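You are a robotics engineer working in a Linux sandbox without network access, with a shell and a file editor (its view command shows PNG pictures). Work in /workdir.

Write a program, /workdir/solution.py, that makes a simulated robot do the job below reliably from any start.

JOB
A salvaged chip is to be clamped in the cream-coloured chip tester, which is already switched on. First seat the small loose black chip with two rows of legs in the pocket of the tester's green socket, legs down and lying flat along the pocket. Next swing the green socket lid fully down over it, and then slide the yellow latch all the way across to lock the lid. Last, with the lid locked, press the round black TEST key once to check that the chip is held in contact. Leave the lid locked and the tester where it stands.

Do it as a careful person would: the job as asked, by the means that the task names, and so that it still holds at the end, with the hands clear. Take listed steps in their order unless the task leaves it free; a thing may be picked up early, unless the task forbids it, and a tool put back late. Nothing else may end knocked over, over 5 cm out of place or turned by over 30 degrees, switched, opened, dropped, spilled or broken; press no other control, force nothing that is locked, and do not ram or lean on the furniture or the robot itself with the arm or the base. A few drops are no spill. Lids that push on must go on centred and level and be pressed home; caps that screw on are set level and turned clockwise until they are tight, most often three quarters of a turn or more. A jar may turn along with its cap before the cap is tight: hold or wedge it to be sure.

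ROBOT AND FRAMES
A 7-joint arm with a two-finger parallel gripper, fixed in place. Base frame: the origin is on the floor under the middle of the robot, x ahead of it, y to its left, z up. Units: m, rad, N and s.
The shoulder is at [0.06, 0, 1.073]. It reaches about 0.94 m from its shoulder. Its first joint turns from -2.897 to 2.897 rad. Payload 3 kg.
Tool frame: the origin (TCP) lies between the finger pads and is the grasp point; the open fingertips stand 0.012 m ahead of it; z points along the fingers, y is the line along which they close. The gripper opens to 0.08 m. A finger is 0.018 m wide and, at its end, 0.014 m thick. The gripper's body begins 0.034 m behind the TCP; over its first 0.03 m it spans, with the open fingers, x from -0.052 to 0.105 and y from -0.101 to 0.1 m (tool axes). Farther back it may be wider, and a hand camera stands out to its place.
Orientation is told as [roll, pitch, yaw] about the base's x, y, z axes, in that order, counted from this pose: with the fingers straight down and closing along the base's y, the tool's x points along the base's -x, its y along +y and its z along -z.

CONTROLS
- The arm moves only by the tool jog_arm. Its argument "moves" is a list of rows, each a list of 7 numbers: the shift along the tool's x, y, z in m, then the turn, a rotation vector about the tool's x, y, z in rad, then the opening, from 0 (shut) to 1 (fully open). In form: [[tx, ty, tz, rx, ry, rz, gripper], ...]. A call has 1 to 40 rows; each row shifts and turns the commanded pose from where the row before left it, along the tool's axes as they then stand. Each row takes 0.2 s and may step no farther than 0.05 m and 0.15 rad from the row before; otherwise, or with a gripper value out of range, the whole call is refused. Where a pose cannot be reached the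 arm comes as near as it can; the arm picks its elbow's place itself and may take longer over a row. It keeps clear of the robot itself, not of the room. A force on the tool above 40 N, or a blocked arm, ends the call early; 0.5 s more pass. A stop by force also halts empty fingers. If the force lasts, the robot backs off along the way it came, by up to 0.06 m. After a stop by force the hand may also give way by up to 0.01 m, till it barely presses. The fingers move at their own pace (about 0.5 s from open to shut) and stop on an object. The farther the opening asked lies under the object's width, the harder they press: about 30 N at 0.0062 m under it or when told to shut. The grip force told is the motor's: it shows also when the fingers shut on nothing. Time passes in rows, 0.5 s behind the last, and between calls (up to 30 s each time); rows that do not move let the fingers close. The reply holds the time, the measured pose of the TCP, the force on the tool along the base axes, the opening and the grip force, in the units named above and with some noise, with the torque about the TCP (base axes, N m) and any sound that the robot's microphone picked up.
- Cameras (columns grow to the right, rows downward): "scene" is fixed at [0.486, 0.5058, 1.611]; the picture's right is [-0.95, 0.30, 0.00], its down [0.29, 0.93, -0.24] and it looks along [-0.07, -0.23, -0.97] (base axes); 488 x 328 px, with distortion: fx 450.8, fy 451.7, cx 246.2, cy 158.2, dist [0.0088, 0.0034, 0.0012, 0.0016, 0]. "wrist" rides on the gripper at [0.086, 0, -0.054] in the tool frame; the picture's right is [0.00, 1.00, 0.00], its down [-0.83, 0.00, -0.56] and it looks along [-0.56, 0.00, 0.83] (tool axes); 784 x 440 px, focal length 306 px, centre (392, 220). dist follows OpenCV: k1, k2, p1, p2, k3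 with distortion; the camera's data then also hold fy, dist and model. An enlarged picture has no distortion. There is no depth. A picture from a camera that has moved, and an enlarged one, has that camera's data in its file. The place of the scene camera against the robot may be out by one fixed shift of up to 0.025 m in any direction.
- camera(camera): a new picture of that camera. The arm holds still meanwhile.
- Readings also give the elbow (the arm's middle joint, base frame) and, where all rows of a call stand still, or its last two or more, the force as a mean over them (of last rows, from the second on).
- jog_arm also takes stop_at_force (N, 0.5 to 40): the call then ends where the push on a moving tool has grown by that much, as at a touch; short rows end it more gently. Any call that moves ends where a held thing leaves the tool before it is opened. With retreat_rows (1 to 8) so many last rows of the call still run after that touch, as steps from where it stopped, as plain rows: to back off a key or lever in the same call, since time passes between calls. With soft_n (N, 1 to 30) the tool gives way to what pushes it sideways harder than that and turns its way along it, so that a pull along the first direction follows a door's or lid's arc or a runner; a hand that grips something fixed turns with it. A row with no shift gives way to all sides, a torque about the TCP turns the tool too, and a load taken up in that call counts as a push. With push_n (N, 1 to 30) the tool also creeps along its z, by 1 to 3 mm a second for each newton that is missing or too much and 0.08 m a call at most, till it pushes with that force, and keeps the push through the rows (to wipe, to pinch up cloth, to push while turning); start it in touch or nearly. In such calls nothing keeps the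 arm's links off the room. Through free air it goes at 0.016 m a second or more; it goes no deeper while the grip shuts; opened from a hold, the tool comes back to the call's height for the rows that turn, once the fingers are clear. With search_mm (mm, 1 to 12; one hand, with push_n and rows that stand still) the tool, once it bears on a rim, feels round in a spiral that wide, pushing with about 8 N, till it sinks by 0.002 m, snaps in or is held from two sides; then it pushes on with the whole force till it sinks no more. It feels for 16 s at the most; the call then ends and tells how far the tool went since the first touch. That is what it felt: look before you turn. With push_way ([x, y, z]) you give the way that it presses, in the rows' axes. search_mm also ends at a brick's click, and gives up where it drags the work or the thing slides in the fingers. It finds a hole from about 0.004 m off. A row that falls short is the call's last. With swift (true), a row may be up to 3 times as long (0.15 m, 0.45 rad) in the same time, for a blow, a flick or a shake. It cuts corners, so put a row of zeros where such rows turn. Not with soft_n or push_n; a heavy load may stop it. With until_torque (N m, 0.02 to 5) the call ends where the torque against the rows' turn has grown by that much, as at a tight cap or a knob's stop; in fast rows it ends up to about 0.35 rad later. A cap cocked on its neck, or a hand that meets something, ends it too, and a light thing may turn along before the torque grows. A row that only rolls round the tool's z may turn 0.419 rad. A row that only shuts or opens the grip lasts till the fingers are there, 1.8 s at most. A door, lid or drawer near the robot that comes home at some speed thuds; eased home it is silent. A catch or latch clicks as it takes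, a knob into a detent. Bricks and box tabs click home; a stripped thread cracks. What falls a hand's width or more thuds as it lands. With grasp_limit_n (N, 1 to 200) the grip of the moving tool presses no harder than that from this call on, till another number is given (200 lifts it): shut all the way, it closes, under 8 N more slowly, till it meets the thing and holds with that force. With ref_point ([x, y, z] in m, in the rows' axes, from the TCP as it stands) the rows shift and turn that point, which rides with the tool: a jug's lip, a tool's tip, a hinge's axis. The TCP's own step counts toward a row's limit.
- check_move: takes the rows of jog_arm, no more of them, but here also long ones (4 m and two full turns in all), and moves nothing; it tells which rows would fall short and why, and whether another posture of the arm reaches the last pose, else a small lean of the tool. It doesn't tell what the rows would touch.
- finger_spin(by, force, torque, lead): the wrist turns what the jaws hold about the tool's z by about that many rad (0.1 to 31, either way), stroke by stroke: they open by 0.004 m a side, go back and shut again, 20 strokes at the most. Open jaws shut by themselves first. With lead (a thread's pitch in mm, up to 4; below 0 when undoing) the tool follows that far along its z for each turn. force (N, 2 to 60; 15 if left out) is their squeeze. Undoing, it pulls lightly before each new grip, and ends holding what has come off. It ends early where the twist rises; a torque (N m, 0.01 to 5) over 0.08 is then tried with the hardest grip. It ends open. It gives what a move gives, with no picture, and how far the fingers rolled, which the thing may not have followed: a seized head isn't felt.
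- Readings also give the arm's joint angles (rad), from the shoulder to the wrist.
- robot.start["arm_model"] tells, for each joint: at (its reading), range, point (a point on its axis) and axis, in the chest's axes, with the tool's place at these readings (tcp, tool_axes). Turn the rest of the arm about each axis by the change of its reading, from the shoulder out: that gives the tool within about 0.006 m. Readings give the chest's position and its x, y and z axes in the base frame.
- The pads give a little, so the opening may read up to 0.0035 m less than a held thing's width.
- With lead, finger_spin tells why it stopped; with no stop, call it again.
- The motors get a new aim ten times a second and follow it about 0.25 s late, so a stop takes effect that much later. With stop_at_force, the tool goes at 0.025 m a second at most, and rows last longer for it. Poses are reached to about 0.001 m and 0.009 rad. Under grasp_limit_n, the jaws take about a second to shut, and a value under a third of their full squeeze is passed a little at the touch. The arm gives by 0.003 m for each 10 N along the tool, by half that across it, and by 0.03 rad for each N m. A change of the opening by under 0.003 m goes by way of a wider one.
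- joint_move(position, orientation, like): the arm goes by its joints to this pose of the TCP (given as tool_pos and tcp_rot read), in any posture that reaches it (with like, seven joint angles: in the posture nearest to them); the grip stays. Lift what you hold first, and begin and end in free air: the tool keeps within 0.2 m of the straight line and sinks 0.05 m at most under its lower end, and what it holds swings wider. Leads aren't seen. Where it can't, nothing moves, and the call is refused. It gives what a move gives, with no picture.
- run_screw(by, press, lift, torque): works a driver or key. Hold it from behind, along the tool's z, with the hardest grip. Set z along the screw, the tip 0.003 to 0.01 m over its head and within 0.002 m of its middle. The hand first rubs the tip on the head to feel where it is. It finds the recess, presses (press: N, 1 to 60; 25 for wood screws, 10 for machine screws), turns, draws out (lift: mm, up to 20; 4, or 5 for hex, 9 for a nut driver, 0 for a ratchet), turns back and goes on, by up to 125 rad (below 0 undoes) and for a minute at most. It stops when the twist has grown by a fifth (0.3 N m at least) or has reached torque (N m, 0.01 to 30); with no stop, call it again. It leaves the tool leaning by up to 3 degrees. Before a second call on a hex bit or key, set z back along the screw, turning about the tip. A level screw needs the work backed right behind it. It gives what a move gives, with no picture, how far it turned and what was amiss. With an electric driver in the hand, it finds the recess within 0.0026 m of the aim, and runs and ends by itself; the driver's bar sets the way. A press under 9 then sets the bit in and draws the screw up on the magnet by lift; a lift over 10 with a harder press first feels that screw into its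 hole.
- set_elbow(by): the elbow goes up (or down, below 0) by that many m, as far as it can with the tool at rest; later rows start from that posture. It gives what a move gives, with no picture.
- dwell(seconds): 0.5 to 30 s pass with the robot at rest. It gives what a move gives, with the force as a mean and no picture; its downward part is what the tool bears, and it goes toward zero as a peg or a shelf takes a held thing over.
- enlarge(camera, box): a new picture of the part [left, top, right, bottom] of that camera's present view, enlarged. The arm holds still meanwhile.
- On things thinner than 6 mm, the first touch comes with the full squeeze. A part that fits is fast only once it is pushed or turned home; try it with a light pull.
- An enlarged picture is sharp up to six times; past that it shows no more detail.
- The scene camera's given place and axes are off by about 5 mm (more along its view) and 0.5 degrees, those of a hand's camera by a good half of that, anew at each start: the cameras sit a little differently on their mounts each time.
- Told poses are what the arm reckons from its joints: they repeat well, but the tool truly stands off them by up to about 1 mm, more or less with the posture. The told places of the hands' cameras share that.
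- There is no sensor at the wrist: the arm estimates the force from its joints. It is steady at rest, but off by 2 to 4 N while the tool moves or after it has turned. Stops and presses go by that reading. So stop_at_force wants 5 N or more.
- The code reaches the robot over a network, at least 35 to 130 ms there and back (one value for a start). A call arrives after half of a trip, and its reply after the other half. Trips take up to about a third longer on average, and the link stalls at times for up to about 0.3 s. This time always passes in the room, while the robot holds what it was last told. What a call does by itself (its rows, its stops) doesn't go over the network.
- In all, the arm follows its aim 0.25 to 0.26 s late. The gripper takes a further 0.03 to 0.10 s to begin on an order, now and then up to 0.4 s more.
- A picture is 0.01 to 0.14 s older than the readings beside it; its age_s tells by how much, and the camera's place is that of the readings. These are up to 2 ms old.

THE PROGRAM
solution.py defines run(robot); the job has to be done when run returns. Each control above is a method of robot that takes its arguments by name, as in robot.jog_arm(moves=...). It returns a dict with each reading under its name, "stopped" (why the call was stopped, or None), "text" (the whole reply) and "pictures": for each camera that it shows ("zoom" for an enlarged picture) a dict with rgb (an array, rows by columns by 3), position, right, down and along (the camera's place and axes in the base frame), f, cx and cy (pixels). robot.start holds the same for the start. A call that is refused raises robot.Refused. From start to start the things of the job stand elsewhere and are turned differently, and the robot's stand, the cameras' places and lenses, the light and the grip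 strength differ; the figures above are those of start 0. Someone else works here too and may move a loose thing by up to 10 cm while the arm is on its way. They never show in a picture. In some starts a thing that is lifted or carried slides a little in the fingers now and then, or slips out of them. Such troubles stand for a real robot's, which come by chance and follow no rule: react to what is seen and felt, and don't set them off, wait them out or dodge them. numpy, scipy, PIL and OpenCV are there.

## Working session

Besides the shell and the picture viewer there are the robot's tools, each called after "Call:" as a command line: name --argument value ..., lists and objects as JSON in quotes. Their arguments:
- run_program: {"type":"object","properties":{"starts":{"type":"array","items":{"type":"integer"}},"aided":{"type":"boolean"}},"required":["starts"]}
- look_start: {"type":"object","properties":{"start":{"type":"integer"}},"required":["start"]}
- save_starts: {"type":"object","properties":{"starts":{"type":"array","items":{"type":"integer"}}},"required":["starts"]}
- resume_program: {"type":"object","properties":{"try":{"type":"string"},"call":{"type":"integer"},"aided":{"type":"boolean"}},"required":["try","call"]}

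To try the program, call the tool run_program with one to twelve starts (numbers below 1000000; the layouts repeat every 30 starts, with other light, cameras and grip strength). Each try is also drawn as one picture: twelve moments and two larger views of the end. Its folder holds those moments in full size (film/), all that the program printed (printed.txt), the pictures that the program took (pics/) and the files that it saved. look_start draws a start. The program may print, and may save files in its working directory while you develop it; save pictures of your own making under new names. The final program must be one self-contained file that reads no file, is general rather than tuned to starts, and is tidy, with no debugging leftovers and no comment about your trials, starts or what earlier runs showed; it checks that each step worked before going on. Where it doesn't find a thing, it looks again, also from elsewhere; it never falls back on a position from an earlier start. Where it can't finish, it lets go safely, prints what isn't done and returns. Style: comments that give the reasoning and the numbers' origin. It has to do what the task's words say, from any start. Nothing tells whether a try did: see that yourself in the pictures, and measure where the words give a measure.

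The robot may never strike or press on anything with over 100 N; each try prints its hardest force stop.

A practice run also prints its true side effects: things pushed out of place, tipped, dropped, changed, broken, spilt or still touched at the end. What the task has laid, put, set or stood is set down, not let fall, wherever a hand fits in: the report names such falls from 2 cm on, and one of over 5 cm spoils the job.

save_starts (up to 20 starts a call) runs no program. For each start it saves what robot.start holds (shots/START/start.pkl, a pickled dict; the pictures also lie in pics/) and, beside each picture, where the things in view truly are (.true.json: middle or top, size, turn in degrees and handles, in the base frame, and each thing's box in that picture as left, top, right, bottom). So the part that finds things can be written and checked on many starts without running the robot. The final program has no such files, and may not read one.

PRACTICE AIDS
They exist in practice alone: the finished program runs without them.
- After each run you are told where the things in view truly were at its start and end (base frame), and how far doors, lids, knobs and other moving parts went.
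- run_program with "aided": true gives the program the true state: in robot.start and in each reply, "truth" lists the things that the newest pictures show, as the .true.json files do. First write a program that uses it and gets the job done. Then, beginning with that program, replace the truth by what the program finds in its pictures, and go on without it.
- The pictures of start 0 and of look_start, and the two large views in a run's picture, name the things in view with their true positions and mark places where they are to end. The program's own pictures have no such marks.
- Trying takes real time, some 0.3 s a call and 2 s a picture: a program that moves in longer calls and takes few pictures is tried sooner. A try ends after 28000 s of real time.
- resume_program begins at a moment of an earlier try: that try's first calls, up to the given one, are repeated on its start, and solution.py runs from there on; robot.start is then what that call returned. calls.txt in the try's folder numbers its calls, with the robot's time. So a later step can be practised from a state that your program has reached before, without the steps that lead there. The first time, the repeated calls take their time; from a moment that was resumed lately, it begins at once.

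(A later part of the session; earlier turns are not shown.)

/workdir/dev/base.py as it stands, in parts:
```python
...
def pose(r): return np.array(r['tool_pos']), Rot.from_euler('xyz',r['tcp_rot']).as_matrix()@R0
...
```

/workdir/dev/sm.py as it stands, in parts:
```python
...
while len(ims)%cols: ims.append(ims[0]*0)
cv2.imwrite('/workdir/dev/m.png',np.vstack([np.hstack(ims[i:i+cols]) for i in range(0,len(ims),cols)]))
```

Call:
run_program --starts '[1,4,5,7,10,14,20,25]' --aided true

```text
start 1: the program ran to its end; ended at 13 s after 16 calls; force stops 0; side effects: none; picture: runs/007_start1/film.png
truly, at the start (base frame, m): logic chip middle [0.512, 0.269, 0.743], turned 172.0 degrees; test socket top [0.545, 0.35, 0.774], turned -90.0 degrees; test socket lid middle [0.567, 0.35, 0.806], turned to 100.0 degrees (shut 0.0, open 100.0); test socket latch middle [0.526, 0.383, 0.785], slid to 0.0 (shut 0.007, open 0.0); test key middle [0.488, 0.315, 0.776], slid to -0.0 (shut 0.0, open 0.002); supply trimmer middle [0.546, 0.306, 0.777], turned to 120.0 degrees (shut 0.0, open 240.0); black test lead middle [0.695, 0.018, 0.747]; chip tester switch middle [0.485, 0.375, 0.779], slid to 0.01 (shut 0.0, open 0.01); chip tester middle [0.54, 0.35, 0.763], turned -90.0 degrees; red test lead middle [0.694, -0.068, 0.747]; used perfboard middle [0.64, -0.2, 0.741], turned -90.0 degrees
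truly, at the end (base frame, m): logic chip middle [0.512, 0.269, 0.743], turned 172.0 degrees; test socket top [0.545, 0.35, 0.774], turned -90.0 degrees; test socket lid middle [0.567, 0.35, 0.806], turned to 100.0 degrees (shut 0.0, open 100.0); test socket latch middle [0.526, 0.383, 0.785], slid to 0.0 (shut 0.007, open 0.0); test key middle [0.488, 0.315, 0.776], slid to -0.0 (shut 0.0, open 0.002); chip tester middle [0.54, 0.35, 0.763], turned -90.0 degrees; chip tester switch middle [0.485, 0.375, 0.779], slid to 0.01 (shut 0.0, open 0.01); small blue board middle [0.824, 0.415, 0.742], turned -84.0 degrees; spare circuit board middle [0.69, 0.645, 0.761], turned -90.0 degrees
truly, parts that move: test socket lid turns from 0 (shut) to 100 (open) degrees: 100 at the start, 100 to 100 on the way, 100 at the end; test socket latch slides from 7 (shut) to 0 (open) mm: 0 at the start, 0 to 0 on the way, 0 at the end; test key slides from 0 (shut) to 2 (open) mm: -0 at the start, -0 to -0 on the way, -0 at the end; supply trimmer turns from 0 (shut) to 240 (open) degrees: 120 at the start, 120 to 120 on the way, 120 at the end; chip tester switch slides from 0 (shut) to 10 (open) mm: 10 at the start, 10 to 10 on the way, 10 at the end; hot plate dial turns from 0 (shut) to 180 (open) degrees: 0 at the start, 0 to 0 on the way, 0 at the end; fume fan switch slides from 0 (shut) to 10 (open) mm: 0 at the start, 0 to 0 on the way, 0 at the end

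start 4: the program ran to its end; ended at 21 s after 19 calls; force stops 0; side effects: none; picture: runs/007_start4/film.png
truly, at the start (base frame, m): logic chip middle [0.16, 0.779, 0.743], turned -52.0 degrees; test socket top [0.35, 0.595, 0.774], turned 0.0 degrees; test socket lid middle [0.35, 0.617, 0.806], turned to 100.0 degrees (shut 0.0, open 100.0); test socket latch middle [0.317, 0.576, 0.785], slid to 0.0 (shut 0.007, open 0.0); test key middle [0.385, 0.538, 0.776], slid to -0.0 (shut 0.0, open 0.002); spare circuit board middle [0.055, 0.74, 0.761], turned 0.0 degrees; green pump nozzle middle [-0.032, 0.729, 0.75], turned 87.0 degrees; yellow pocket screwdriver middle [-0.084, 0.697, 0.746], turned 92.0 degrees; chip tester switch middle [0.325, 0.535, 0.779], slid to 0.01 (shut 0.0, open 0.01); chip tester middle [0.35, 0.59, 0.763], turned 0.0 degrees; red soldering iron middle [-0.028, 0.88, 0.801], turned 90.0 degrees; iron stand middle [-0.02, 0.88, 0.779], turned 0.0 degrees; perfboard middle [0.15, 0.874, 0.741], turned 0.0 degrees; dusty filter middle [0.18, 0.928, 0.848], turned 0.0 degrees
truly, at the end (base frame, m): logic chip middle [0.16, 0.779, 0.743], turned -52.0 degrees; test socket top [0.35, 0.595, 0.774], turned 0.0 degrees; test socket lid middle [0.35, 0.617, 0.806], turned to 100.0 degrees (shut 0.0, open 100.0); test socket latch middle [0.317, 0.576, 0.785], slid to 0.0 (shut 0.007, open 0.0); test key middle [0.385, 0.538, 0.776], slid to -0.0 (shut 0.0, open 0.002); spare circuit board middle [0.055, 0.74, 0.761], turned 0.0 degrees; perfboard middle [0.15, 0.874, 0.741], turned 0.0 degrees; fume fan switch middle [0.21, 0.905, 0.759], slid to 0.0 (shut 0.0, open 0.01); dusty filter middle [0.18, 0.928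, 0.848], turned 0.0 degrees; small blue board middle [0.285, 0.874, 0.742], turned 6.0 degrees; fume fan middle [0.18, 0.95, 0.821], turned 0.0 degrees; green pump nozzle middle [-0.032, 0.729, 0.75], turned 87.0 degrees; iron stand middle [-0.02, 0.88, 0.779], turned 0.0 degrees; red soldering iron middle [-0.028, 0.88, 0.801], turned 90.0 degrees; chip tester middle [0.35, 0.59, 0.763], turned 0.0 degrees; green desoldering pump middle [-0.122, 0.734, 0.75], turned 87.0 degrees
truly, parts that move: test socket lid turns from 0 (shut) to 100 (open) degrees: 100 at the start, 100 to 100 on the way, 100 at the end; test socket latch slides from 7 (shut) to 0 (open) mm: 0 at the start, 0 to 0 on the way, 0 at the end; test key slides from 0 (shut) to 2 (open) mm: -0 at the start, -0 to -0 on the way, -0 at the end; chip tester switch slides from 0 (shut) to 10 (open) mm: 10 at the start, 10 to 10 on the way, 10 at the end; fume fan switch slides from 0 (shut) to 10 (open) mm: 0 at the start, 0 to 0 on the way, 0 at the end; hot plate dial turns from 0 (shut) to 180 (open) degrees: 0 at the start, 0 to 0 on the way, 0 at the end; supply trimmer turns from 0 (shut) to 240 (open) degrees: 120 at the start, 120 to 120 on the way, 120 at the end
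t 20.5 at [0.1581 0.7625 0.8132] err [ 0.1 -0.6 -0.2] [1. 1. 1.] None F [-0.5, -0.6, 0.8] w 0.0801 0.1

start 5: the program ran to its end; ended at 22 s after 23 calls; force stops 0; side effects: none; picture: runs/007_start5/film.png
truly, at the start (base frame, m): logic chip middle [0.697, 0.38, 0.743], turned -158.0 degrees; test socket top [0.595, 0.35, 0.774], turned -90.0 degrees; test socket lid middle [0.617, 0.35, 0.806], turned to 100.0 degrees (shut 0.0, open 100.0); test socket latch middle [0.576, 0.383, 0.785], slid to 0.0 (shut 0.007, open 0.0); test key middle [0.538, 0.315, 0.776], slid to -0.0 (shut 0.0, open 0.002); used perfboard middle [0.69, -0.2, 0.741], turned -90.0 degrees; red test lead middle [0.744, -0.068, 0.747]; black test lead middle [0.745, 0.017, 0.747]
truly, at the end (base frame, m): logic chip middle [0.745, 0.439, 0.743], turned -157.0 degrees; small blue board middle [0.874, 0.415, 0.742], turned -84.0 degrees; chip tester middle [0.59, 0.35, 0.763], turned -90.0 degrees; fume fan switch middle [0.905, 0.49, 0.759], slid to 0.0 (shut 0.0, open 0.01); perfboard middle [0.874, 0.55, 0.741], turned -90.0 degrees; dusty filter middle [0.928, 0.52, 0.848], turned -90.0 degrees; spare circuit board middle [0.74, 0.645, 0.761], turned -90.0 degrees; hot plate dial middle [0.857, 0.25, 0.771], turned to 0.0 degrees (shut 0.0, open 180.0); fume fan middle [0.95, 0.52, 0.821], turned -90.0 degrees; hot plate middle [0.93, 0.29, 0.781], turned -90.0 degrees; hot plate cord middle [1.011, 0.402, 0.75]; iron stand middle [0.88, 0.72, 0.779], turned -90.0 degrees; hot plate plug middle [1.072, 0.41, 0.806], turned -90.0 degrees; wash dish middle [0.97, 0.125, 0.763], turned -90.0 degrees; black probe middle [0.869, 0.049, 0.747], turned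 -90.0 degrees; black test lead middle [0.745, 0.017, 0.747]
truly, parts that move: test socket lid turns from 0 (shut) to 100 (open) degrees: 100 at the start, 100 to 100 on the way, 100 at the end; test socket latch slides from 7 (shut) to 0 (open) mm: 0 at the start, 0 to 0 on the way, 0 at the end; test key slides from 0 (shut) to 2 (open) mm: -0 at the start, -0 to -0 on the way, -0 at the end; supply trimmer turns from 0 (shut) to 240 (open) degrees: 120 at the start, 120 to 120 on the way, 120 at the end; chip tester switch slides from 0 (shut) to 10 (open) mm: 10 at the start, 10 to 10 on the way, 10 at the end; hot plate dial turns from 0 (shut) to 180 (open) degrees: 0 at the start, 0 to 0 on the way, 0 at the end; fume fan switch slides from 0 (shut) to 10 (open) mm: 0 at the start, 0 to 0 on the way, 0 at the end
MOVED c1 [0.697 0.38  0.743] [0.745 0.439 0.743] -157.0 t 15.8 tcp [0.697 0.38  0.815]
t 22.1 at [0.7319 0.4308 0.8133] err [ 0.4  0.4 -0.1] [ 2.  1. -1.] None F [-2.4, -2.3, 1.2] w 0.0316 0.1

start 7: the program ran to its end; ended at 12 s after 16 calls; force stops 0; side effects: none; picture: runs/007_start7/film.png
truly, at the start (base frame, m): logic chip middle [0.638, 0.481, 0.743], turned 126.0 degrees; test socket top [0.545, 0.35, 0.774], turned -90.0 degrees; test socket lid middle [0.567, 0.35, 0.806], turned to 100.0 degrees (shut 0.0, open 100.0); test socket latch middle [0.526, 0.383, 0.785], slid to 0.0 (shut 0.007, open 0.0); test key middle [0.488, 0.315, 0.776], slid to -0.0 (shut 0.0, open 0.002); supply trimmer middle [0.546, 0.306, 0.777], turned to 120.0 degrees (shut 0.0, open 240.0); chip tester switch middle [0.485, 0.375, 0.779], slid to 0.01 (shut 0.0, open 0.01); chip tester middle [0.54, 0.35, 0.763], turned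 -90.0 degrees; black test lead middle [0.695, 0.017, 0.747]
truly, at the end (base frame, m): logic chip middle [0.638, 0.481, 0.743], turned 126.0 degrees; test socket top [0.545, 0.35, 0.774], turned -90.0 degrees; test socket lid middle [0.567, 0.35, 0.806], turned to 100.0 degrees (shut 0.0, open 100.0); test socket latch middle [0.526, 0.383, 0.785], slid to 0.0 (shut 0.007, open 0.0); test key middle [0.488, 0.315, 0.776], slid to -0.0 (shut 0.0, open 0.002); chip tester middle [0.54, 0.35, 0.763], turned -90.0 degrees; spare circuit board middle [0.69, 0.645, 0.761], turned -90.0 degrees; chip tester switch middle [0.485, 0.375, 0.779], slid to 0.01 (shut 0.0, open 0.01); supply trimmer middle [0.546, 0.306, 0.777], turned to 120.0 degrees (shut 0.0, open 240.0); small blue board middle [0.824, 0.415, 0.742], turned -84.0 degrees; perfboard middle [0.824, 0.55, 0.741], turned -90.0 degrees; fume fan middle [0.9, 0.52, 0.821], turned -90.0 degrees; green pump nozzle middle [0.679, 0.732, 0.75], turned -3.0 degrees; iron stand middle [0.83, 0.72, 0.779], turned -90.0 degrees; hot plate middle [0.88, 0.29, 0.781], turned -90.0 degrees; green desoldering pump middle [0.684, 0.822, 0.75], turned -3.0 degrees
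truly, parts that move: test socket lid turns from 0 (shut) to 100 (open) degrees: 100 at the start, 100 to 100 on the way, 100 at the end; test socket latch slides from 7 (shut) to 0 (open) mm: 0 at the start, 0 to 0 on the way, 0 at the end; test key slides from 0 (shut) to 2 (open) mm: -0 at the start, -0 to -0 on the way, -0 at the end; supply trimmer turns from 0 (shut) to 240 (open) degrees: 120 at the start, 120 to 120 on the way, 120 at the end; chip tester switch slides from 0 (shut) to 10 (open) mm: 10 at the start, 10 to 10 on the way, 10 at the end; hot plate dial turns from 0 (shut) to 180 (open) degrees: 0 at the start, 0 to 0 on the way, 0 at the end

start 10: the program ran to its end; ended at 20 s after 18 calls; force stops 0; side effects: none; picture: runs/007_start10/film.png
truly, at the start (base frame, m): logic chip middle [0.878, -0.076, 0.743], turned -172.0 degrees; test socket top [0.668, -0.173, 0.774], turned -135.0 degrees; test socket lid middle [0.684, -0.189, 0.806], turned to 100.0 degrees (shut 0.0, open 100.0); test socket latch middle [0.678, -0.136, 0.785], slid to 0.0 (shut 0.007, open 0.0); test key middle [0.603, -0.158, 0.776], slid to -0.0 (shut 0.0, open 0.002); used perfboard middle [0.346, -0.629, 0.741], turned -135.0 degrees; red test lead middle [0.479, -0.574, 0.747]; black test lead middle [0.539, -0.514, 0.747]; 1 amp fuse middle [0.417, -0.686, 0.747], turned -135.0 degrees; blown fuse middle [0.377, -0.723, 0.747], turned -135.0 degrees
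truly, at the end (base frame, m): logic chip middle [0.878, -0.076, 0.743], turned -172.0 degrees; test socket top [0.668, -0.173, 0.774], turned -135.0 degrees; test socket lid middle [0.684, -0.189, 0.806], turned to 100.0 degrees (shut 0.0, open 100.0); test socket latch middle [0.678, -0.136, 0.785], slid to 0.0 (shut 0.007, open 0.0); test key middle [0.603, -0.158, 0.776], slid to -0.0 (shut 0.0, open 0.002); spare circuit board middle [0.979, -0.067, 0.761], turned -135.0 degrees; green pump nozzle middle [1.033, 0.002, 0.75], turned -48.0 degrees; chip tester switch middle [0.643, -0.113, 0.779], slid to 0.01 (shut 0.0, open 0.01); perfboard middle [1.007, -0.229, 0.741], turned -135.0 degrees; chip tester middle [0.665, -0.17, 0.763], turned -135.0 degrees; fume fan switch middle [0.986, -0.293, 0.759], slid to 0.0 (shut 0.0, open 0.01); yellow pocket screwdriver middle [1.047, 0.062, 0.746], turned -43.0 degrees; green desoldering pump middle [1.1, 0.062, 0.75], turned -48.0 degrees; small blue board middle [0.911, -0.325, 0.742], turned -129.0 degrees; solder dispenser middle [1.03, 0.095, 0.746], turned -135.0 degrees; dusty filter middle [1.024, -0.288, 0.848], turned -135.0 degrees
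truly, parts that move: test socket lid turns from 0 (shut) to 100 (open) degrees: 100 at the start, 100 to 100 on the way, 100 at the end; test socket latch slides from 7 (shut) to 0 (open) mm: 0 at the start, 0 to 0 on the way, 0 at the end; test key slides from 0 (shut) to 2 (open) mm: -0 at the start, -0 to -0 on the way, -0 at the end; chip tester switch slides from 0 (shut) to 10 (open) mm: 10 at the start, 10 to 10 on the way, 10 at the end; hot plate dial turns from 0 (shut) to 180 (open) degrees: 0 at the start, 0 to 0 on the way, 0 at the end; fume fan switch slides from 0 (shut) to 10 (open) mm: 0 at the start, 0 to 0 on the way, 0 at the end; supply trimmer turns from 0 (shut) to 240 (open) degrees: 120 at the start, 120 to 120 on the way, 120 at the end
t 19.5 at [ 0.8612 -0.0735  0.8139] err [-0.9  1.   0.5] [-0. -1.  0.] None F [-2.3, 0.7, 3.2] w 0.0801 0.2

start 14: the program ran to its end; ended at 18 s after 18 calls; force stops 0; side effects: none; picture: runs/007_start14/film.png
truly, at the start (base frame, m): logic chip middle [0.145, 0.865, 0.743], turned 116.0 degrees; test socket top [0.208, 0.633, 0.774], turned -45.0 degrees; test socket lid middle [0.224, 0.649, 0.806], turned to 100.0 degrees (shut 0.0, open 100.0); test socket latch middle [0.172, 0.643, 0.785], slid to 0.0 (shut 0.007, open 0.0); test key middle [0.193, 0.568, 0.776], slid to -0.0 (shut 0.0, open 0.002); supply trimmer middle [0.24, 0.603, 0.777], turned to 120.0 degrees (shut 0.0, open 240.0); chip tester switch middle [0.148, 0.608, 0.779], slid to 0.01 (shut 0.0, open 0.01); chip tester middle [0.205, 0.629, 0.763], turned -45.0 degrees; black test lead middle [0.549, 0.504, 0.747]
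truly, at the end (base frame, m): logic chip middle [0.145, 0.865, 0.743], turned 116.0 degrees; test key middle [0.193, 0.568, 0.776], slid to -0.0 (shut 0.0, open 0.002); spare circuit board middle [0.102, 0.944, 0.761], turned -45.0 degrees; perfboard middle [0.264, 0.972, 0.741], turned -45.0 degrees; green pump nozzle middle [0.033, 0.998, 0.75], turned 42.0 degrees; fume fan switch middle [0.328, 0.951, 0.759], slid to 0.0 (shut 0.0, open 0.01); dusty filter middle [0.323, 0.988, 0.848], turned -45.0 degrees; small blue board middle [0.36, 0.876, 0.742], turned -39.0 degrees; chip tester middle [0.205, 0.629, 0.763], turned -45.0 degrees; fume fan middle [0.339, 1.004, 0.821], turned -45.0 degrees; iron stand middle [0.148, 1.096, 0.779], turned -45.0 degrees; red soldering iron middle [0.143, 1.102, 0.801], turned 45.0 degrees; yellow pocket screwdriver middle [-0.027, 1.012, 0.746], turned 47.0 degrees; solder dispenser middle [-0.06, 0.994, 0.746], turned -45.0 degrees; fume fan cord middle [0.298, 1.13, 0.75]; hot plate dial middle [0.464, 0.747, 0.771], turned to 0.0 degrees (shut 0.0, open 180.0)
truly, parts that move: test socket lid turns from 0 (shut) to 100 (open) degrees: 100 at the start, 100 to 100 on the way, 100 at the end; test socket latch slides from 7 (shut) to 0 (open) mm: 0 at the start, 0 to 0 on the way, 0 at the end; test key slides from 0 (shut) to 2 (open) mm: -0 at the start, -0 to -0 on the way, -0 at the end; supply trimmer turns from 0 (shut) to 240 (open) degrees: 120 at the start, 120 to 120 on the way, 120 at the end; chip tester switch slides from 0 (shut) to 10 (open) mm: 10 at the start, 10 to 10 on the way, 10 at the end; hot plate dial turns from 0 (shut) to 180 (open) degrees: 0 at the start, 0 to 0 on the way, 0 at the end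; fume fan switch slides from 0 (shut) to 10 (open) mm: 0 at the start, 0 to 0 on the way, 0 at the end
t 18.3 at [0.1438 0.8488 0.8132] err [ 0.4 -0.3 -0.2] [ 2. -2.  1.] None F [-1.7, 2.3, -1.9] w 0.08 0.0

start 20: the program ran to its end; ended at 20 s after 18 calls; force stops 0; side effects: none; picture: runs/007_start20/film.png
truly, at the start (base frame, m): logic chip middle [0.602, 0.678, 0.743], turned 172.0 degrees; test socket top [0.645, 0.3, 0.774], turned -90.0 degrees; test socket lid middle [0.667, 0.3, 0.806], turned to 100.0 degrees (shut 0.0, open 100.0); test socket latch middle [0.626, 0.333, 0.785], slid to 0.0 (shut 0.007, open 0.0); test key middle [0.588, 0.265, 0.776], slid to -0.0 (shut 0.0, open 0.002)
truly, at the end (base frame, m): logic chip middle [0.602, 0.678, 0.743], turned 172.0 degrees; test socket top [0.645, 0.3, 0.774], turned -90.0 degrees; test socket lid middle [0.667, 0.3, 0.806], turned to 100.0 degrees (shut 0.0, open 100.0); test socket latch middle [0.626, 0.333, 0.785], slid to 0.0 (shut 0.007, open 0.0); test key middle [0.588, 0.265, 0.776], slid to -0.0 (shut 0.0, open 0.002); solder dispenser middle [0.711, 0.745, 0.746], turned -90.0 degrees; yellow pocket screwdriver middle [0.747, 0.734, 0.746], turned 2.0 degrees; green pump nozzle middle [0.779, 0.682, 0.75], turned -3.0 degrees; spare circuit board middle [0.79, 0.595, 0.761], turned -90.0 degrees; green desoldering pump middle [0.784, 0.772, 0.75], turned -3.0 degrees; green pump plunger middle [0.787, 0.835, 0.753], slid to -0.0 (shut 0.0, open 0.026); iron stand middle [0.93, 0.67, 0.779], turned -90.0 degrees; chip tester switch middle [0.585, 0.325, 0.779], slid to 0.01 (shut 0.0, open 0.01); chip tester middle [0.64, 0.3, 0.763], turned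 -90.0 degrees; perfboard middle [0.924, 0.5, 0.741], turned -90.0 degrees; blue iron cord middle [0.915, 0.899, 0.744]
truly, parts that move: test socket lid turns from 0 (shut) to 100 (open) degrees: 100 at the start, 100 to 100 on the way, 100 at the end; test socket latch slides from 7 (shut) to 0 (open) mm: 0 at the start, 0 to 0 on the way, 0 at the end; test key slides from 0 (shut) to 2 (open) mm: -0 at the start, -0 to -0 on the way, -0 at the end; chip tester switch slides from 0 (shut) to 10 (open) mm: 10 at the start, 10 to 10 on the way, 10 at the end; hot plate dial turns from 0 (shut) to 180 (open) degrees: 0 at the start, 0 to 0 on the way, 0 at the end; fume fan switch slides from 0 (shut) to 10 (open) mm: 0 at the start, 0 to 0 on the way, 0 at the end; supply trimmer turns from 0 (shut) to 240 (open) degrees: 120 at the start, 120 to 120 on the way, 120 at the end; green pump plunger slides from 0 (shut) to 26 (open) mm: -0 at the start, -0 to -0 on the way, -0 at the end
t 19.8 at [0.5927 0.6654 0.8129] err [ 0.7 -0.1 -0.5] [ 0. -0. -1.] None F [-1.5, -3.2, 4.3] w 0.08 0.1

start 25: the program ran to its end; ended at 20 s after 18 calls; force stops 0; side effects: none; picture: runs/007_start25/film.png
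truly, at the start (base frame, m): logic chip middle [0.611, 0.709, 0.743], turned -68.0 degrees; test socket top [0.595, 0.35, 0.774], turned -90.0 degrees; test socket lid middle [0.617, 0.35, 0.806], turned to 100.0 degrees (shut 0.0, open 100.0); test socket latch middle [0.576, 0.383, 0.785], slid to 0.0 (shut 0.007, open 0.0); test key middle [0.538, 0.315, 0.776], slid to -0.0 (shut 0.0, open 0.002); chip tester switch middle [0.535, 0.375, 0.779], slid to 0.01 (shut 0.0, open 0.01)
truly, at the end (base frame, m): logic chip middle [0.611, 0.709, 0.743], turned -68.0 degrees; test socket top [0.595, 0.35, 0.774], turned -90.0 degrees; test socket lid middle [0.617, 0.35, 0.806], turned to 100.0 degrees (shut 0.0, open 100.0); test socket latch middle [0.576, 0.383, 0.785], slid to 0.0 (shut 0.007, open 0.0); test key middle [0.538, 0.315, 0.776], slid to -0.0 (shut 0.0, open 0.002); green pump nozzle middle [0.729, 0.732, 0.75], turned -3.0 degrees; spare circuit board middle [0.74, 0.645, 0.761], turned -90.0 degrees; solder dispenser middle [0.661, 0.795, 0.746], turned -90.0 degrees; yellow pocket screwdriver middle [0.697, 0.784, 0.746], turned 2.0 degrees; green desoldering pump middle [0.734, 0.822, 0.75], turned -3.0 degrees; green pump plunger middle [0.738, 0.885, 0.753], slid to -0.0 (shut 0.0, open 0.026); red soldering iron middle [0.88, 0.728, 0.801], turned 0.0 degrees; iron stand middle [0.88, 0.72, 0.779], turned -90.0 degrees; perfboard middle [0.874, 0.55, 0.741], turned -90.0 degrees; chip tester switch middle [0.535, 0.375, 0.779], slid to 0.01 (shut 0.0, open 0.01); chip tester middle [0.59, 0.35, 0.763], turned -90.0 degrees
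truly, parts that move: test socket lid turns from 0 (shut) to 100 (open) degrees: 100 at the start, 100 to 100 on the way, 100 at the end; test socket latch slides from 7 (shut) to 0 (open) mm: 0 at the start, 0 to 0 on the way, 0 at the end; test key slides from 0 (shut) to 2 (open) mm: -0 at the start, -0 to -0 on the way, -0 at the end; chip tester switch slides from 0 (shut) to 10 (open) mm: 10 at the start, 10 to 10 on the way, 10 at the end; hot plate dial turns from 0 (shut) to 180 (open) degrees: 0 at the start, 0 to 0 on the way, 0 at the end; fume fan switch slides from 0 (shut) to 10 (open) mm: 0 at the start, 0 to 0 on the way, 0 at the end; supply trimmer turns from 0 (shut) to 240 (open) degrees: 120 at the start, 120 to 120 on the way, 120 at the end; green pump plunger slides from 0 (shut) to 26 (open) mm: -0 at the start, -0 to -0 on the way, -0 at the end
t 20.2 at [0.6014 0.6964 0.814 ] err [0.2 0.  0.6] [-2. -0.  3.] None F [-4.2, -0.2, -3.5] w 0.08 0.0
```

```bash
cd /workdir
cat > dev/mm.py <<'E'
import sys,cv2,numpy as np,pickle,glob
pat,cols,sc=sys.argv[1],int(sys.argv[2]),float(sys.argv[3])
ims=[];W,H=int(784*sc),int(440*sc)
for fn in sorted(glob.glob(f'/workdir/runs/{pat}*/shots.pkl')):
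  S=pickle.load(open(fn,'rb'))
  for f in sys.argv[4:]:
    c=np.zeros((H,W,3),np.uint8)
    if f in S:
      im=np.ascontiguousarray(S[f]['rgb'][...,::-1]); 
      k=min(W/im.shape[1],H/im.shape[0]); im=cv2.resize(im,None,fx=k,fy=k,interpolation=cv2.INTER_AREA if k<1 else cv2.INTER_CUBIC)
      im=im[:H,:W]; c[:im.shape[0],:im.shape[1]]=im
    cv2.putText(c,fn.split('/')[-2]+' '+f,(3,14),0,.45,(255,255,0),1); ims.append(c)
while len(ims)%cols: ims.append(ims[0]*0)
cv2.imwrite('/workdir/dev/m.png',np.vstack([np.hstack(ims[i:i+cols]) for i in range(0,len(ims),cols)]))
E
python3 dev/mm.py 007 6 .41 sc over t0 t1 w0 c1
```

```text
(no output)
```

View /workdir/dev/m.png

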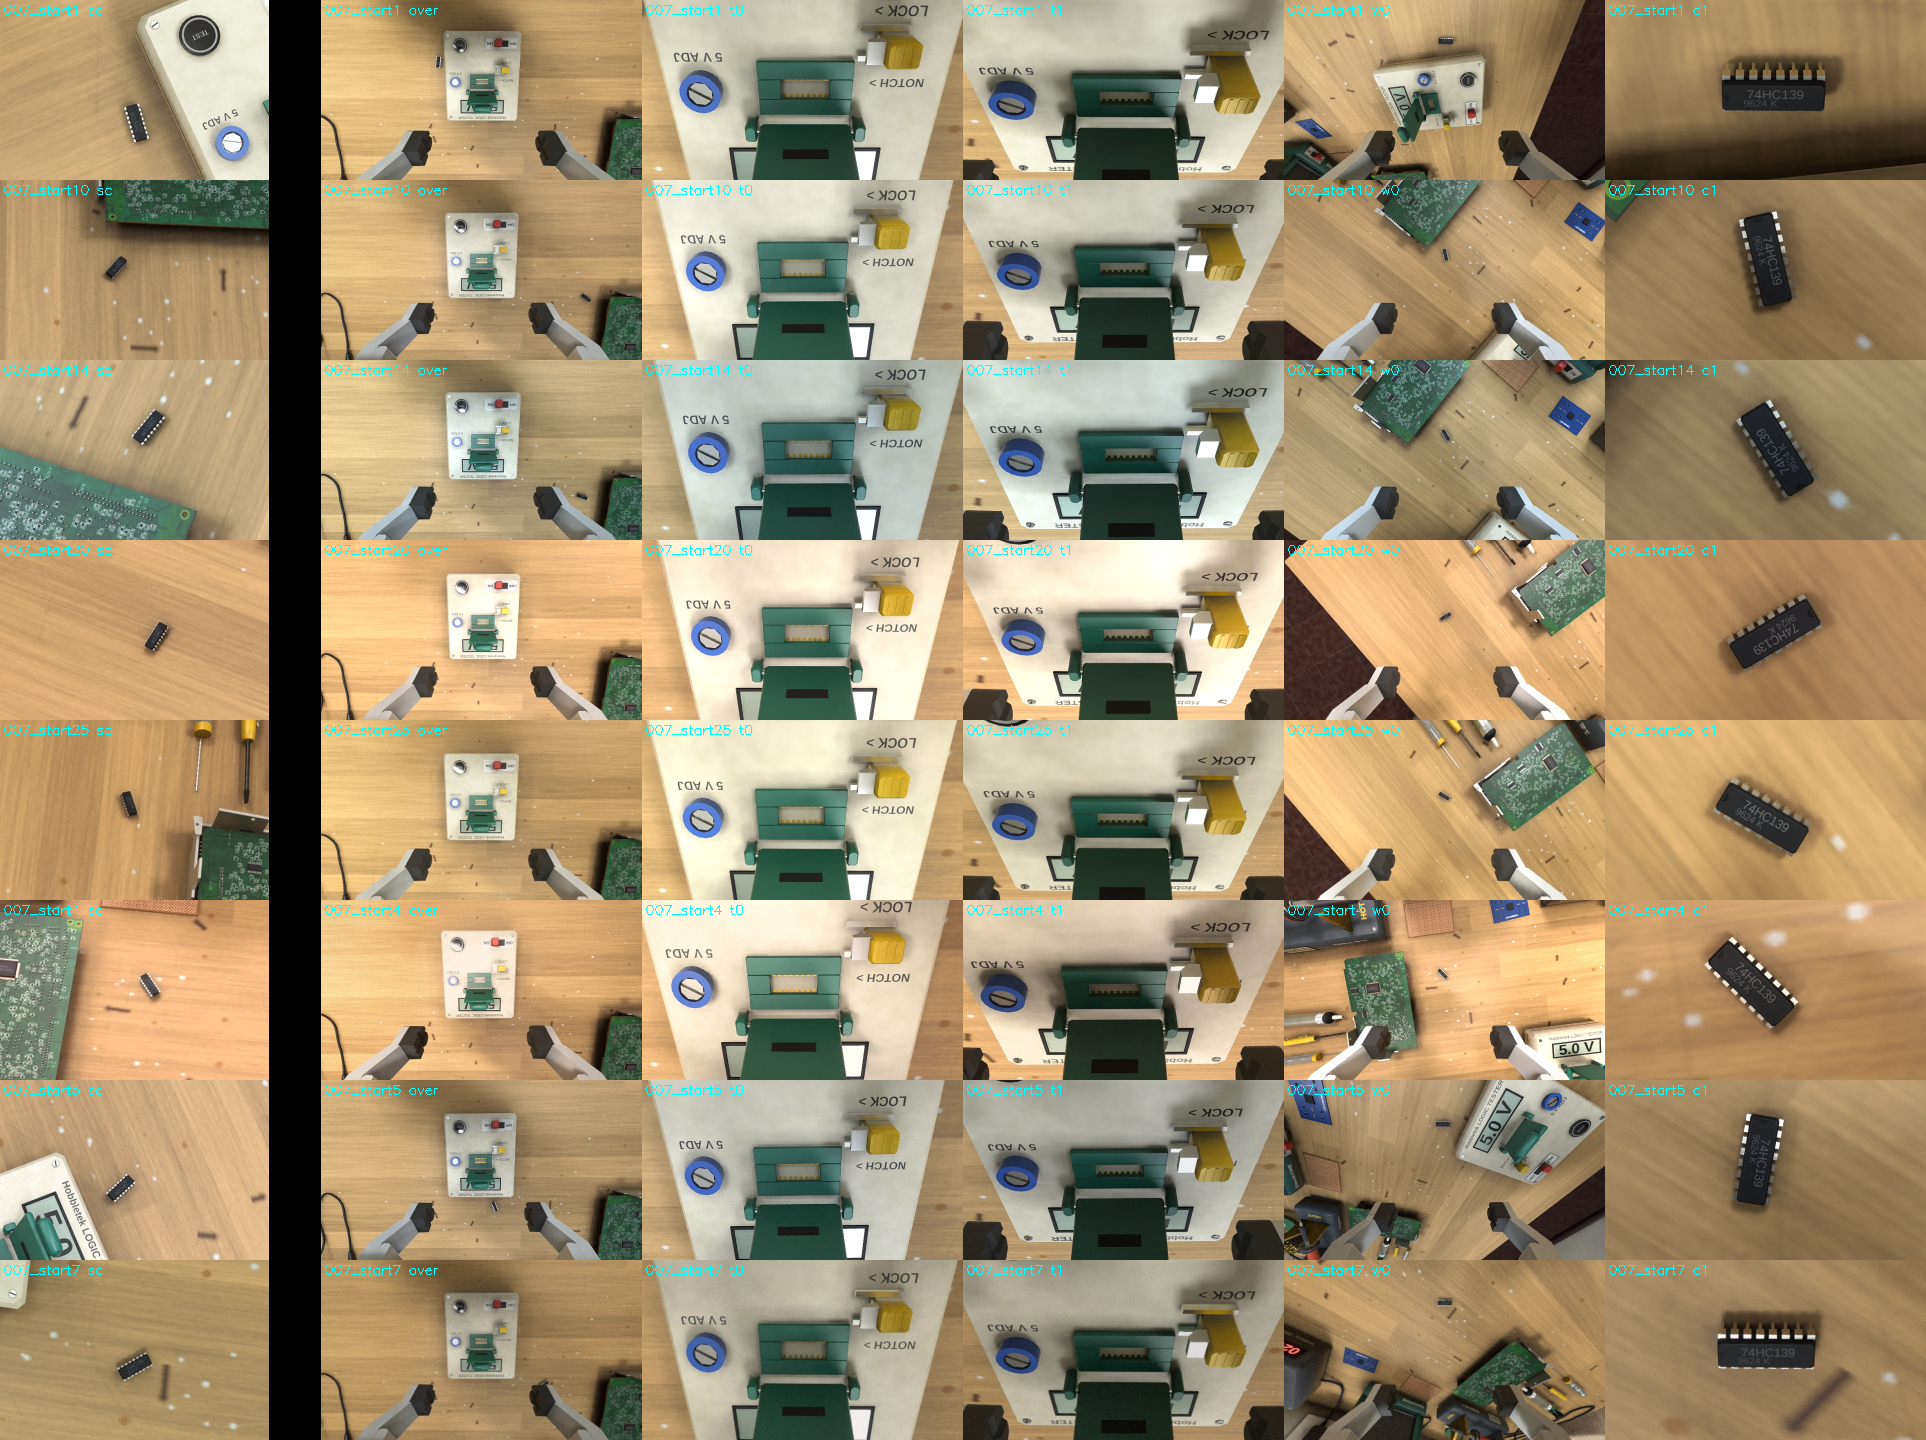

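```bash
cd /workdir; cat > dev/cal_pad.py <<'E'
import sys,glob; sys.path.insert(0,'/workdir/dev')
from base import *
import cv2
from scipy.optimize import least_squares
from scipy.ndimage import map_coordinates, gaussian_filter
M=Rot.from_matrix(np.array([[0,1,0],[-.8269,0,-.5623],[-.5623,0,.8269]]).T).as_matrix(); t0=np.array([86.3,0,-54.5])
def proj(pic,x,P):
    c=(P-t0-x[:3])@(Rot.from_rotvec(x[3:]*1e-3).as_matrix()@M); return c[:,:2]/c[:,2:]*pic['f']+[pic['cx']-.5,pic['cy']-.5]
S=pickle.load(open('runs/005_start0/shots.pkl','rb'))
# rough triangulation in start 0
def ray(p,u): return M@np.array([(u[0]-p['cx'])/p['f'],(u[1]-p['cy'])/p['f'],1])
for n,l,r,l3 in [('A',(314,67),(1207-784,69),(322,508-440)),('B',(213,250),(1302-784,252),(277,692-440)),('C',(348,249),(1166-784,251),(414,690-440)),('D',(411,375),(1109-784,377),(433,817-440)),('E',(227,253),(1287-784,254),(294,694-440)),('F',(302,379),(1217-784,379),(325,820-440)),('G',(441,293),(1081-784,293),(439,735-440))]:
    a=ray(S['fl1'],l);b=ray(S['fl0.3'],l3); k=np.linalg.lstsq(np.c_[a,-b],[0,-28,0],rcond=None)[0]; c=ray(S['fr1'],r)
    print(n,t0+a*k[0],t0+c*k[0])
for k in S:
    if k[0]=='f':print(k,S[k]['last']['width'],S[k]['f'],S[k]['cx'],S[k]['cy'],S[k]['box'])
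E
python3 dev/cal_pad.py
```

```text
A [  5.7384 -51.1896   8.9244] [ 5.6061 47.4304  8.8345]
B [  6.443  -51.0759  -6.9351] [ 6.329  47.4227 -7.0127]
C [  6.8608 -41.5817  -7.1116] [ 6.7473 37.8764 -7.1888]
D [-10.7347 -41.7538  -6.8428] [-10.8619  38.0629  -6.9292]
E [  6.836  -49.7577  -7.3858] [ 6.7794 46.0618 -7.4243]
F [-10.7308 -50.0023  -7.1417] [-10.7308  46.2444  -7.1417]
G [-12.0028 -42.2318   0.3176] [-12.0028  38.4449   0.3176]
f1 0.08 305.5 392.0 220.0 None
fl1 0.08 1222.1 954.0 -320.0 [153.47000000000003, 300, 349.47, 410]
fr1 0.08 1222.1 -170.0 -320.0 [434.53, 300, 630.53, 410]
f0.6 0.048 305.5 392.0 220.0 None
fl0.6 0.048 1222.1 758.4 -320.0 [202.35000000000002, 300, 398.35, 410]
fr0.6 0.048 1222.1 25.6 -320.0 [385.65, 300, 581.65, 410]
f0.3 0.024 305.5 392.0 220.0 None
fl0.3 0.024 1222.1 612.0 -320.0 [239.01, 300, 435.01, 410]
fr0.3 0.024 1222.1 172.0 -320.0 [348.99, 300, 544.99, 410]
f0 0.0 305.5 392.0 220.0 None
fl0 0.0 1222.1 465.2 -320.0 [275.67, 300, 471.67, 410]
fr0 0.0 1222.1 318.8 -320.0 [312.33, 300, 508.33, 410]
```

```bash
mkdir -p /workdir/dev/src; cd /workdir; cat > dev/src/10_core.py <<'E'
import cv2
import numpy as np
from scipy import ndimage
from scipy.spatial.transform import Rotation

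MM = 1e-3
DEG = np.pi / 180
UP = np.array([0.0, 0.0, 1.0])


class Stuck(Exception):
    """A step cannot be finished."""


# ---------------------------------------------------------------- geometry

def mm(*values):
    return np.array(values, float) * MM


def turn(vector):
    return cv2.Rodrigues(np.array(vector, float))[0]


def turn_vector(matrix):
    return Rotation.from_matrix(matrix).as_rotvec()


def wrap(angle, period=2 * np.pi):
    return (angle + period / 2) % period - period / 2


class Pose:
    """Axes R (as columns) and origin p of one frame in another."""

    def __init__(self, R, p):
        self.R, self.p = np.array(R, float), np.array(p, float)

    @staticmethod
    def level(yaw, p):
        return Pose(turn([0, 0, yaw]), p)

    def __call__(self, points):
        return np.asarray(points) @ self.R.T + self.p

    def __matmul__(self, other):
        return Pose(self.R @ other.R, self(other.p))

    def inverse(self):
        return Pose(self.R.T, -self.R.T @ self.p)

    def nudged(self, step):
        """Shifted by step[:3] and turned by step[3:], both in its own axes."""
        return self @ Pose(turn(step[3:]), step[:3])

    def shifted(self, shift):
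        return Pose(self.R, self.p + shift)

    @property
    def yaw(self):
        return np.arctan2(self.R[1, 0], self.R[0, 0])

    @property
    def slant(self):
        return np.arccos(np.clip(self.R[2, 2], -1, 1))


class View:
    """A picture with its camera; pose replaces the camera place that was told."""

    def __init__(self, picture, pose=None):
        self.rgb = np.asarray(picture["rgb"], np.float32)
        axes = np.array([picture["right"], picture["down"], picture["along"]]).T
        self.pose = pose or Pose(turn(turn_vector(axes)), picture["position"])
        self.focal = np.array([picture["f"], picture.get("fy", picture["f"])])
        # The told centre counts from the picture's corner, arrays from a pixel's middle.
        self.centre = np.array([picture["cx"], picture["cy"]]) - 0.5
        self.dist = picture.get("dist")
        self.size = np.array(self.rgb.shape[1::-1])

    def project(self, points):
        local = (np.asarray(points) - self.pose.p) @ self.pose.R
        xy = local[..., :2] / np.maximum(local[..., 2:], 1e-3)
        if self.dist is not None:
            k1, k2, p1, p2, k3 = self.dist[:5]
            x, y = xy[..., 0], xy[..., 1]
            r2 = np.minimum(x * x + y * y, 1.0)  # the polynomial folds back outside the view
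            gain = 1 + r2 * (k1 + r2 * (k2 + r2 * k3))
            xy = np.stack([x * gain + 2 * p1 * x * y + p2 * (r2 + 2 * x * x),
                           y * gain + p1 * (r2 + 2 * y * y) + 2 * p2 * x * y], -1)
        return xy * self.focal + self.centre

    def inside(self, pixels, margin=0):
        return ((pixels >= margin) & (pixels <= self.size - 1 - margin)).all(-1)

    def pixels_per_m(self, point):
        return self.focal[0] / max((point - self.pose.p) @ self.pose.R[:, 2], 1e-3)

    def colours(self, points):
        """Colours at a 2-D array of points, and which of the points are in view."""
        pixels = self.project(points).astype(np.float32)
        rgb = cv2.remap(self.rgb, pixels, None, cv2.INTER_LINEAR, borderMode=cv2.BORDER_REPLICATE)
        return rgb, self.inside(pixels)

    def along_ray(self, point, z):
        """The point at height z that lies on the same line of sight."""
        ray = point - self.pose.p
        return self.pose.p + ray * (z - self.pose.p[2]) / ray[2]


def plane_grid(pose, half_x, half_y, cell):
    """Points that cover a rectangle in a frame's xy plane; rows run along its y."""
    nx, ny = int(round(half_x / cell)), int(round(half_y / cell))
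    x, y = np.meshgrid(np.arange(-nx, nx + 1) * cell, np.arange(-ny, ny + 1) * cell)
    return pose(np.stack([x, y, np.zeros_like(x)], -1))


# ---------------------------------------------------------------- fitting shapes to edges

class Edges:
    """Sample points on a shape's edges, each with the way along it and the way to its bright side."""

    def __init__(self, lines, spacing):
        points, along, bright = [], [], []
        for start, end, side in lines:
            length = np.linalg.norm(end - start)
            count = max(1, int(round(length / spacing)))
            points.extend(start + (end - start) * (i + 0.5) / count for i in range(count))
            along.extend([(end - start) / length] * count)
            bright.extend([side] * count)
        self.points, self.along, self.bright = (np.array(a, float) for a in (points, along, bright))


def find_edges(view, pose, edges, reach):
    """Looks across each expected edge, up to reach (m), for the step from dark to bright.

    Returns the pixels found, the edges' normals in the picture and a weight for each.
    Red is the channel in which wood, case and metal all outshine black and green plastic.
    """
    at = view.project(pose(edges.points))
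    along = view.project(pose(edges.points + 1e-4 * edges.along)) - at
    along /= np.linalg.norm(along, axis=1, keepdims=True) + 1e-12
    normal = along[:, ::-1] * [1, -1]
    bright = view.project(pose(edges.points + 1e-4 * edges.bright)) - at
    normal *= np.sign((normal * bright).sum(1, keepdims=True))
    span = max(3, int(np.ceil(reach * view.pixels_per_m(pose(edges.points.mean(0))))))
    offsets = np.arange(-span - 4, span + 5)
    pixels = (at[:, None, None] + offsets[None, :, None, None] * normal[:, None, None]
              + np.arange(-2, 3)[None, None, :, None] * along[:, None, None])
    profile = ndimage.map_coordinates(view.rgb[..., 0], [pixels[..., 1], pixels[..., 0]],
                                      order=1, mode="nearest").mean(2)
    slope = ndimage.gaussian_filter1d(profile, 1.2, axis=1, order=1)
    # Judged against the local brightness, so that an edge in shadow counts as much as a lit one.
    contrast = slope / (ndimage.gaussian_filter1d(profile, 1.5, axis=1) + 15)
    peak = (slope >= np.roll(slope, 1, 1)) & (slope > np.roll(slope, -1, 1)) & (abs(offsets) <= span)
    score = np.where(peak, contrast, 0) * (1 - 0.5 * (offsets / span) ** 2)
    rows, best = np.arange(len(at)), np.clip(score.argmax(1), 1, len(offsets) - 2)
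    before, top, after = (slope[rows, best + i] for i in (-1, 0, 1))
    shift = offsets[best] + np.clip(0.5 * (after - before) / np.maximum(2 * top - before - after, 1e-6), -1, 1)
    weight = np.clip((score[rows, best] - 0.02) / 0.04, 0, 1) * view.inside(at, 4)
    return at + shift[:, None] * normal, normal, weight


def fit_pose(sights, pose, doubt, reach):
    """Moves a shape till its edges lie on those in the pictures.

    sights pairs each view with the Edges to be seen in it; doubt tells how far each of the six
    freedoms (the shape's own axes) may be off; reach is how far off the edges may be at first.
    Returns the pose and the share of the edge points that were found within 0.2 mm of it.
    """
    step = np.zeros(6)
    prior = np.diag(1 / np.asarray(doubt, float) ** 2)
    scatter = 0.15 * MM  # of one edge point, generous because neighbours err together
    reaches = [reach]
    while reaches[-1] > 0.4 * MM:
        reaches.append(reaches[-1] * 0.6)
    for reach in reaches + reaches[-1:]:
        found = [find_edges(view, pose.nudged(step), edges, reach) for view, edges in sights]
        weight = np.concatenate([f[2] for f in found])

        def misses(trial):
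            moved = pose.nudged(trial)
            return np.concatenate([
                ((view.project(moved(edges.points)) - pixels) * normal).sum(1)
                / view.pixels_per_m(pose(edges.points.mean(0)))
                for (view, edges), (pixels, normal, _) in zip(sights, found)])

        miss = misses(step)
        jacobian = np.array([misses(step + 1e-6 * unit) - miss for unit in np.eye(6)]).T / 1e-6
        for softness in (1.0, 0.5, 0.25, 0.25):
            trust = weight / (1 + (miss / (softness * reach)) ** 2) ** 2 / scatter ** 2
            change = -np.linalg.solve(jacobian.T @ (jacobian * trust[:, None]) + prior,
                                      jacobian.T @ (trust * miss) + prior @ step)
            step, miss = step + change, miss + jacobian @ change
    return pose.nudged(step), float(np.mean((weight > 0.3) & (abs(miss) < 0.2 * MM)))


E
cat > dev/lib.py <<'E'
import glob,pickle,json,sys,time
for _f in sorted(glob.glob('/workdir/dev/src/*.py')): exec(compile(open(_f).read(),_f,'exec'))
np.set_printoptions(precision=2,suppress=True,linewidth=170)
def load(pat): return {f.split('/')[-2]:pickle.load(open(f,'rb')) for f in sorted(glob.glob(f'/workdir/runs/{pat}*/shots.pkl'))}
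def draw(view,pose,edges,reach=.3e-3,im=None):
    im=np.ascontiguousarray(view.rgb[...,::-1]).astype(np.uint8) if im is None else im
    px,n,w=find_edges(view,pose,edges,reach)
    for a,b,c in zip(view.project(pose(edges.points)),px,w):
        ok=c>.3 and np.linalg.norm(a-b)<.2e-3*view.pixels_per_m(pose.p)
        cv2.circle(im,tuple(int(round(x*16)) for x in a),20,(0,255,0) if ok else (0,0,255),-1,cv2.LINE_AA,4)
    return im
def sheet(ims,cols,sc=1,out='/workdir/dev/m.png'):
    H,W=max(i.shape[0] for i in ims),max(i.shape[1] for i in ims); o=[]
    for i in ims:
        c=np.zeros((H,W,3),np.uint8); c[:i.shape[0],:i.shape[1]]=i if i.ndim==3 else i[...,None]; o.append(c)
    while len(o)%cols:o.append(o[0]*0)
    cv2.imwrite(out,cv2.resize(np.vstack([np.hstack(o[i:i+cols]) for i in range(0,len(o),cols)]),None,fx=sc,fy=sc,interpolation=cv2.INTER_AREA))
def vec(p): return np.r_[p.p*1e3,turn_vector(p.R)/DEG]
E
cat > dev/cal_pad.py <<'E'
exec(open('/workdir/dev/lib.py').read())
from scipy.optimize import least_squares
MOUNT=Pose(turn(turn_vector(np.array([[0,1,0],[-.8269,0,-.5623],[-.5623,0,.8269]]).T)),mm(86.3,0,-54.5))
def lines(q,w,s):
    hw,yo1,yo2,yb1,yb2,yi,zs,dz,dy=q; zt=-6.
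    P=lambda x,y,z: mm(x,s*(w*500+y),z)
    return [(P(7.6,.8,zs+dz),P(7.6,8.6,zs-dz),[0,0,1]),(P(hw-.3,yo1,7),P(hw-.3,yo2,-5),[0,s,0]),(P(7.5,yb1,zt),P(-7.5,yb2,zt),[0,s,0]),(P(-hw,7.3,zt+dy),P(-hw,.6,zt-dy),[-1,0,0]),(P(-hw,yi,-5.3),P(-hw,yi,0),[0,-s,0])]
q=np.array([8.8,9.3,9.25,7.9,8.1,-.1,9.8,0,0])
def E(q,w,s):
    e=Edges(lines(q0,w,s),.8e-3); pts=[]
    for (a,b,_),(a0,b0,_) in zip(lines(q,w,s),lines(q0,w,s)):
        n=max(1,int(round(np.linalg.norm(b0-a0)/.8e-3))); pts+=[a+(b-a)*(i+.5)/n for i in range(n)]
    e.points=np.array(pts); return e
q0=q.copy()
sets=[]
S=load('005')['005_start0']; sets.append([(View(S[f'f{c}{g}'],MOUNT),.08*g,s) for g in(1,.6,.3) for c,s in(('l',-1),('r',1))])
for k,S in load('007').items(): sets.append([(View(S['f'+c],MOUNT),.08,s) for c,s in(('l',-1),('r',1))])
poses=[]
for st in sets:
    p,sh=fit_pose([(v,E(q,w,s)) for v,w,s in st],Pose(np.eye(3),[0,0,0]),[4e-3]*3+[.006]*3,7e-3); poses.append(p); print(vec(p),sh)
for it in range(3):
    F=[[find_edges(v,p,E(q,w,s),.4e-3) for v,w,s in st] for st,p in zip(sets,poses)]
    def res(x):
        r=[];cache={}
        for i,(st,p) in enumerate(zip(sets,poses)):
            pp=p.nudged(x[len(q)+6*i:len(q)+6*i+6]*1e-3)
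            for (v,w,s),(px,n,wt) in zip(st,F[i]):
                if (w,s) not in cache: cache[w,s]=E(x[:len(q)],w,s).points
                r.append(((v.project(pp(cache[w,s]))-px)*n).sum(1)*wt)
            r.append(turn_vector(pp.R)/.005*.5)
        return np.concatenate(r)
    o=least_squares(res,np.r_[q,np.zeros(6*len(sets))],loss='cauchy',f_scale=.5,max_nfev=15)
    q=o.x[:len(q)];poses=[p.nudged(o.x[len(q)+6*i:len(q)+6*i+6]*1e-3) for i,p in enumerate(poses)]
    print(q,np.median(abs(o.fun)))
for p in poses:print(vec(p),((p.inverse()@MOUNT).p-MOUNT.p)*1e3)
sheet([draw(v,p,E(q,w,s)) for st,p in list(zip(sets,poses))[:3] for v,w,s in st[:2]],2,.8)
E
python3 dev/cal_pad.py
```

```text
[-1.55 -1.75 -1.3   0.15  0.37  0.24] 0.8192090395480226
[ 5.64  1.92 -7.97  0.11  0.27  0.01] 0.6864406779661016
[2.72 0.23 1.83 0.08 0.22 0.06] 0.9661016949152542
[ 3.56  2.88 -2.6   0.1   0.24  0.18] 0.8813559322033898
[-0.44  2.15  0.89  0.1   0.22  0.13] 0.9152542372881356
[ 0.94 -0.9  -2.38  0.03  0.25  0.07] 0.8389830508474576
[ 4.94 -3.02 -3.01  0.27  0.23 -0.01] 0.8559322033898306
[-0.82 -1.65  5.33  0.27  0.17 -0.05] 0.9661016949152542
[ 1.79  0.92  0.8  -0.06  0.25  0.36] 0.9745762711864406
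[ 8.6   9.4   9.43  8.06  8.11 -0.27 10.09 -0.08 -0.09] 0.2382100191871715
[ 8.57  9.42  9.41  8.07  8.08 -0.3  10.05 -0.1  -0.09] 0.21868271523644003
[ 8.57  9.42  9.41  8.07  8.08 -0.3  10.06 -0.1  -0.09] 0.20999039581833512
[-1.88 -1.75 -1.23  0.13  0.11  0.2 ] [1.98 1.32 1.39]
[ 5.69  1.97 -7.91  0.17  0.14  0.14] [-5.58 -2.3   8.11]
[ 2.66  0.09  1.86 -0.1  -0.13 -0.21] [-2.78  0.3  -2.05]
[ 3.52  2.71 -2.57 -0.11  0.12 -0.21] [-3.4  -2.3   2.74]
[-0.49  2.01  0.92 -0.07  0.   -0.19] [ 0.5  -1.65 -0.92]
[ 0.93 -0.98 -2.34 -0.09  0.04 -0.05] [-0.9   1.14  2.4 ]
[ 4.94 -3.16 -3.02  0.08  0.57 -0.28] [-4.45  3.49  3.82]
[-0.88 -1.82  5.33  0.04 -0.   -0.42] [ 0.86  2.41 -5.33]
[ 1.76  0.82  0.83 -0.19  0.12  0.15] [-1.65 -0.86 -0.66]
```

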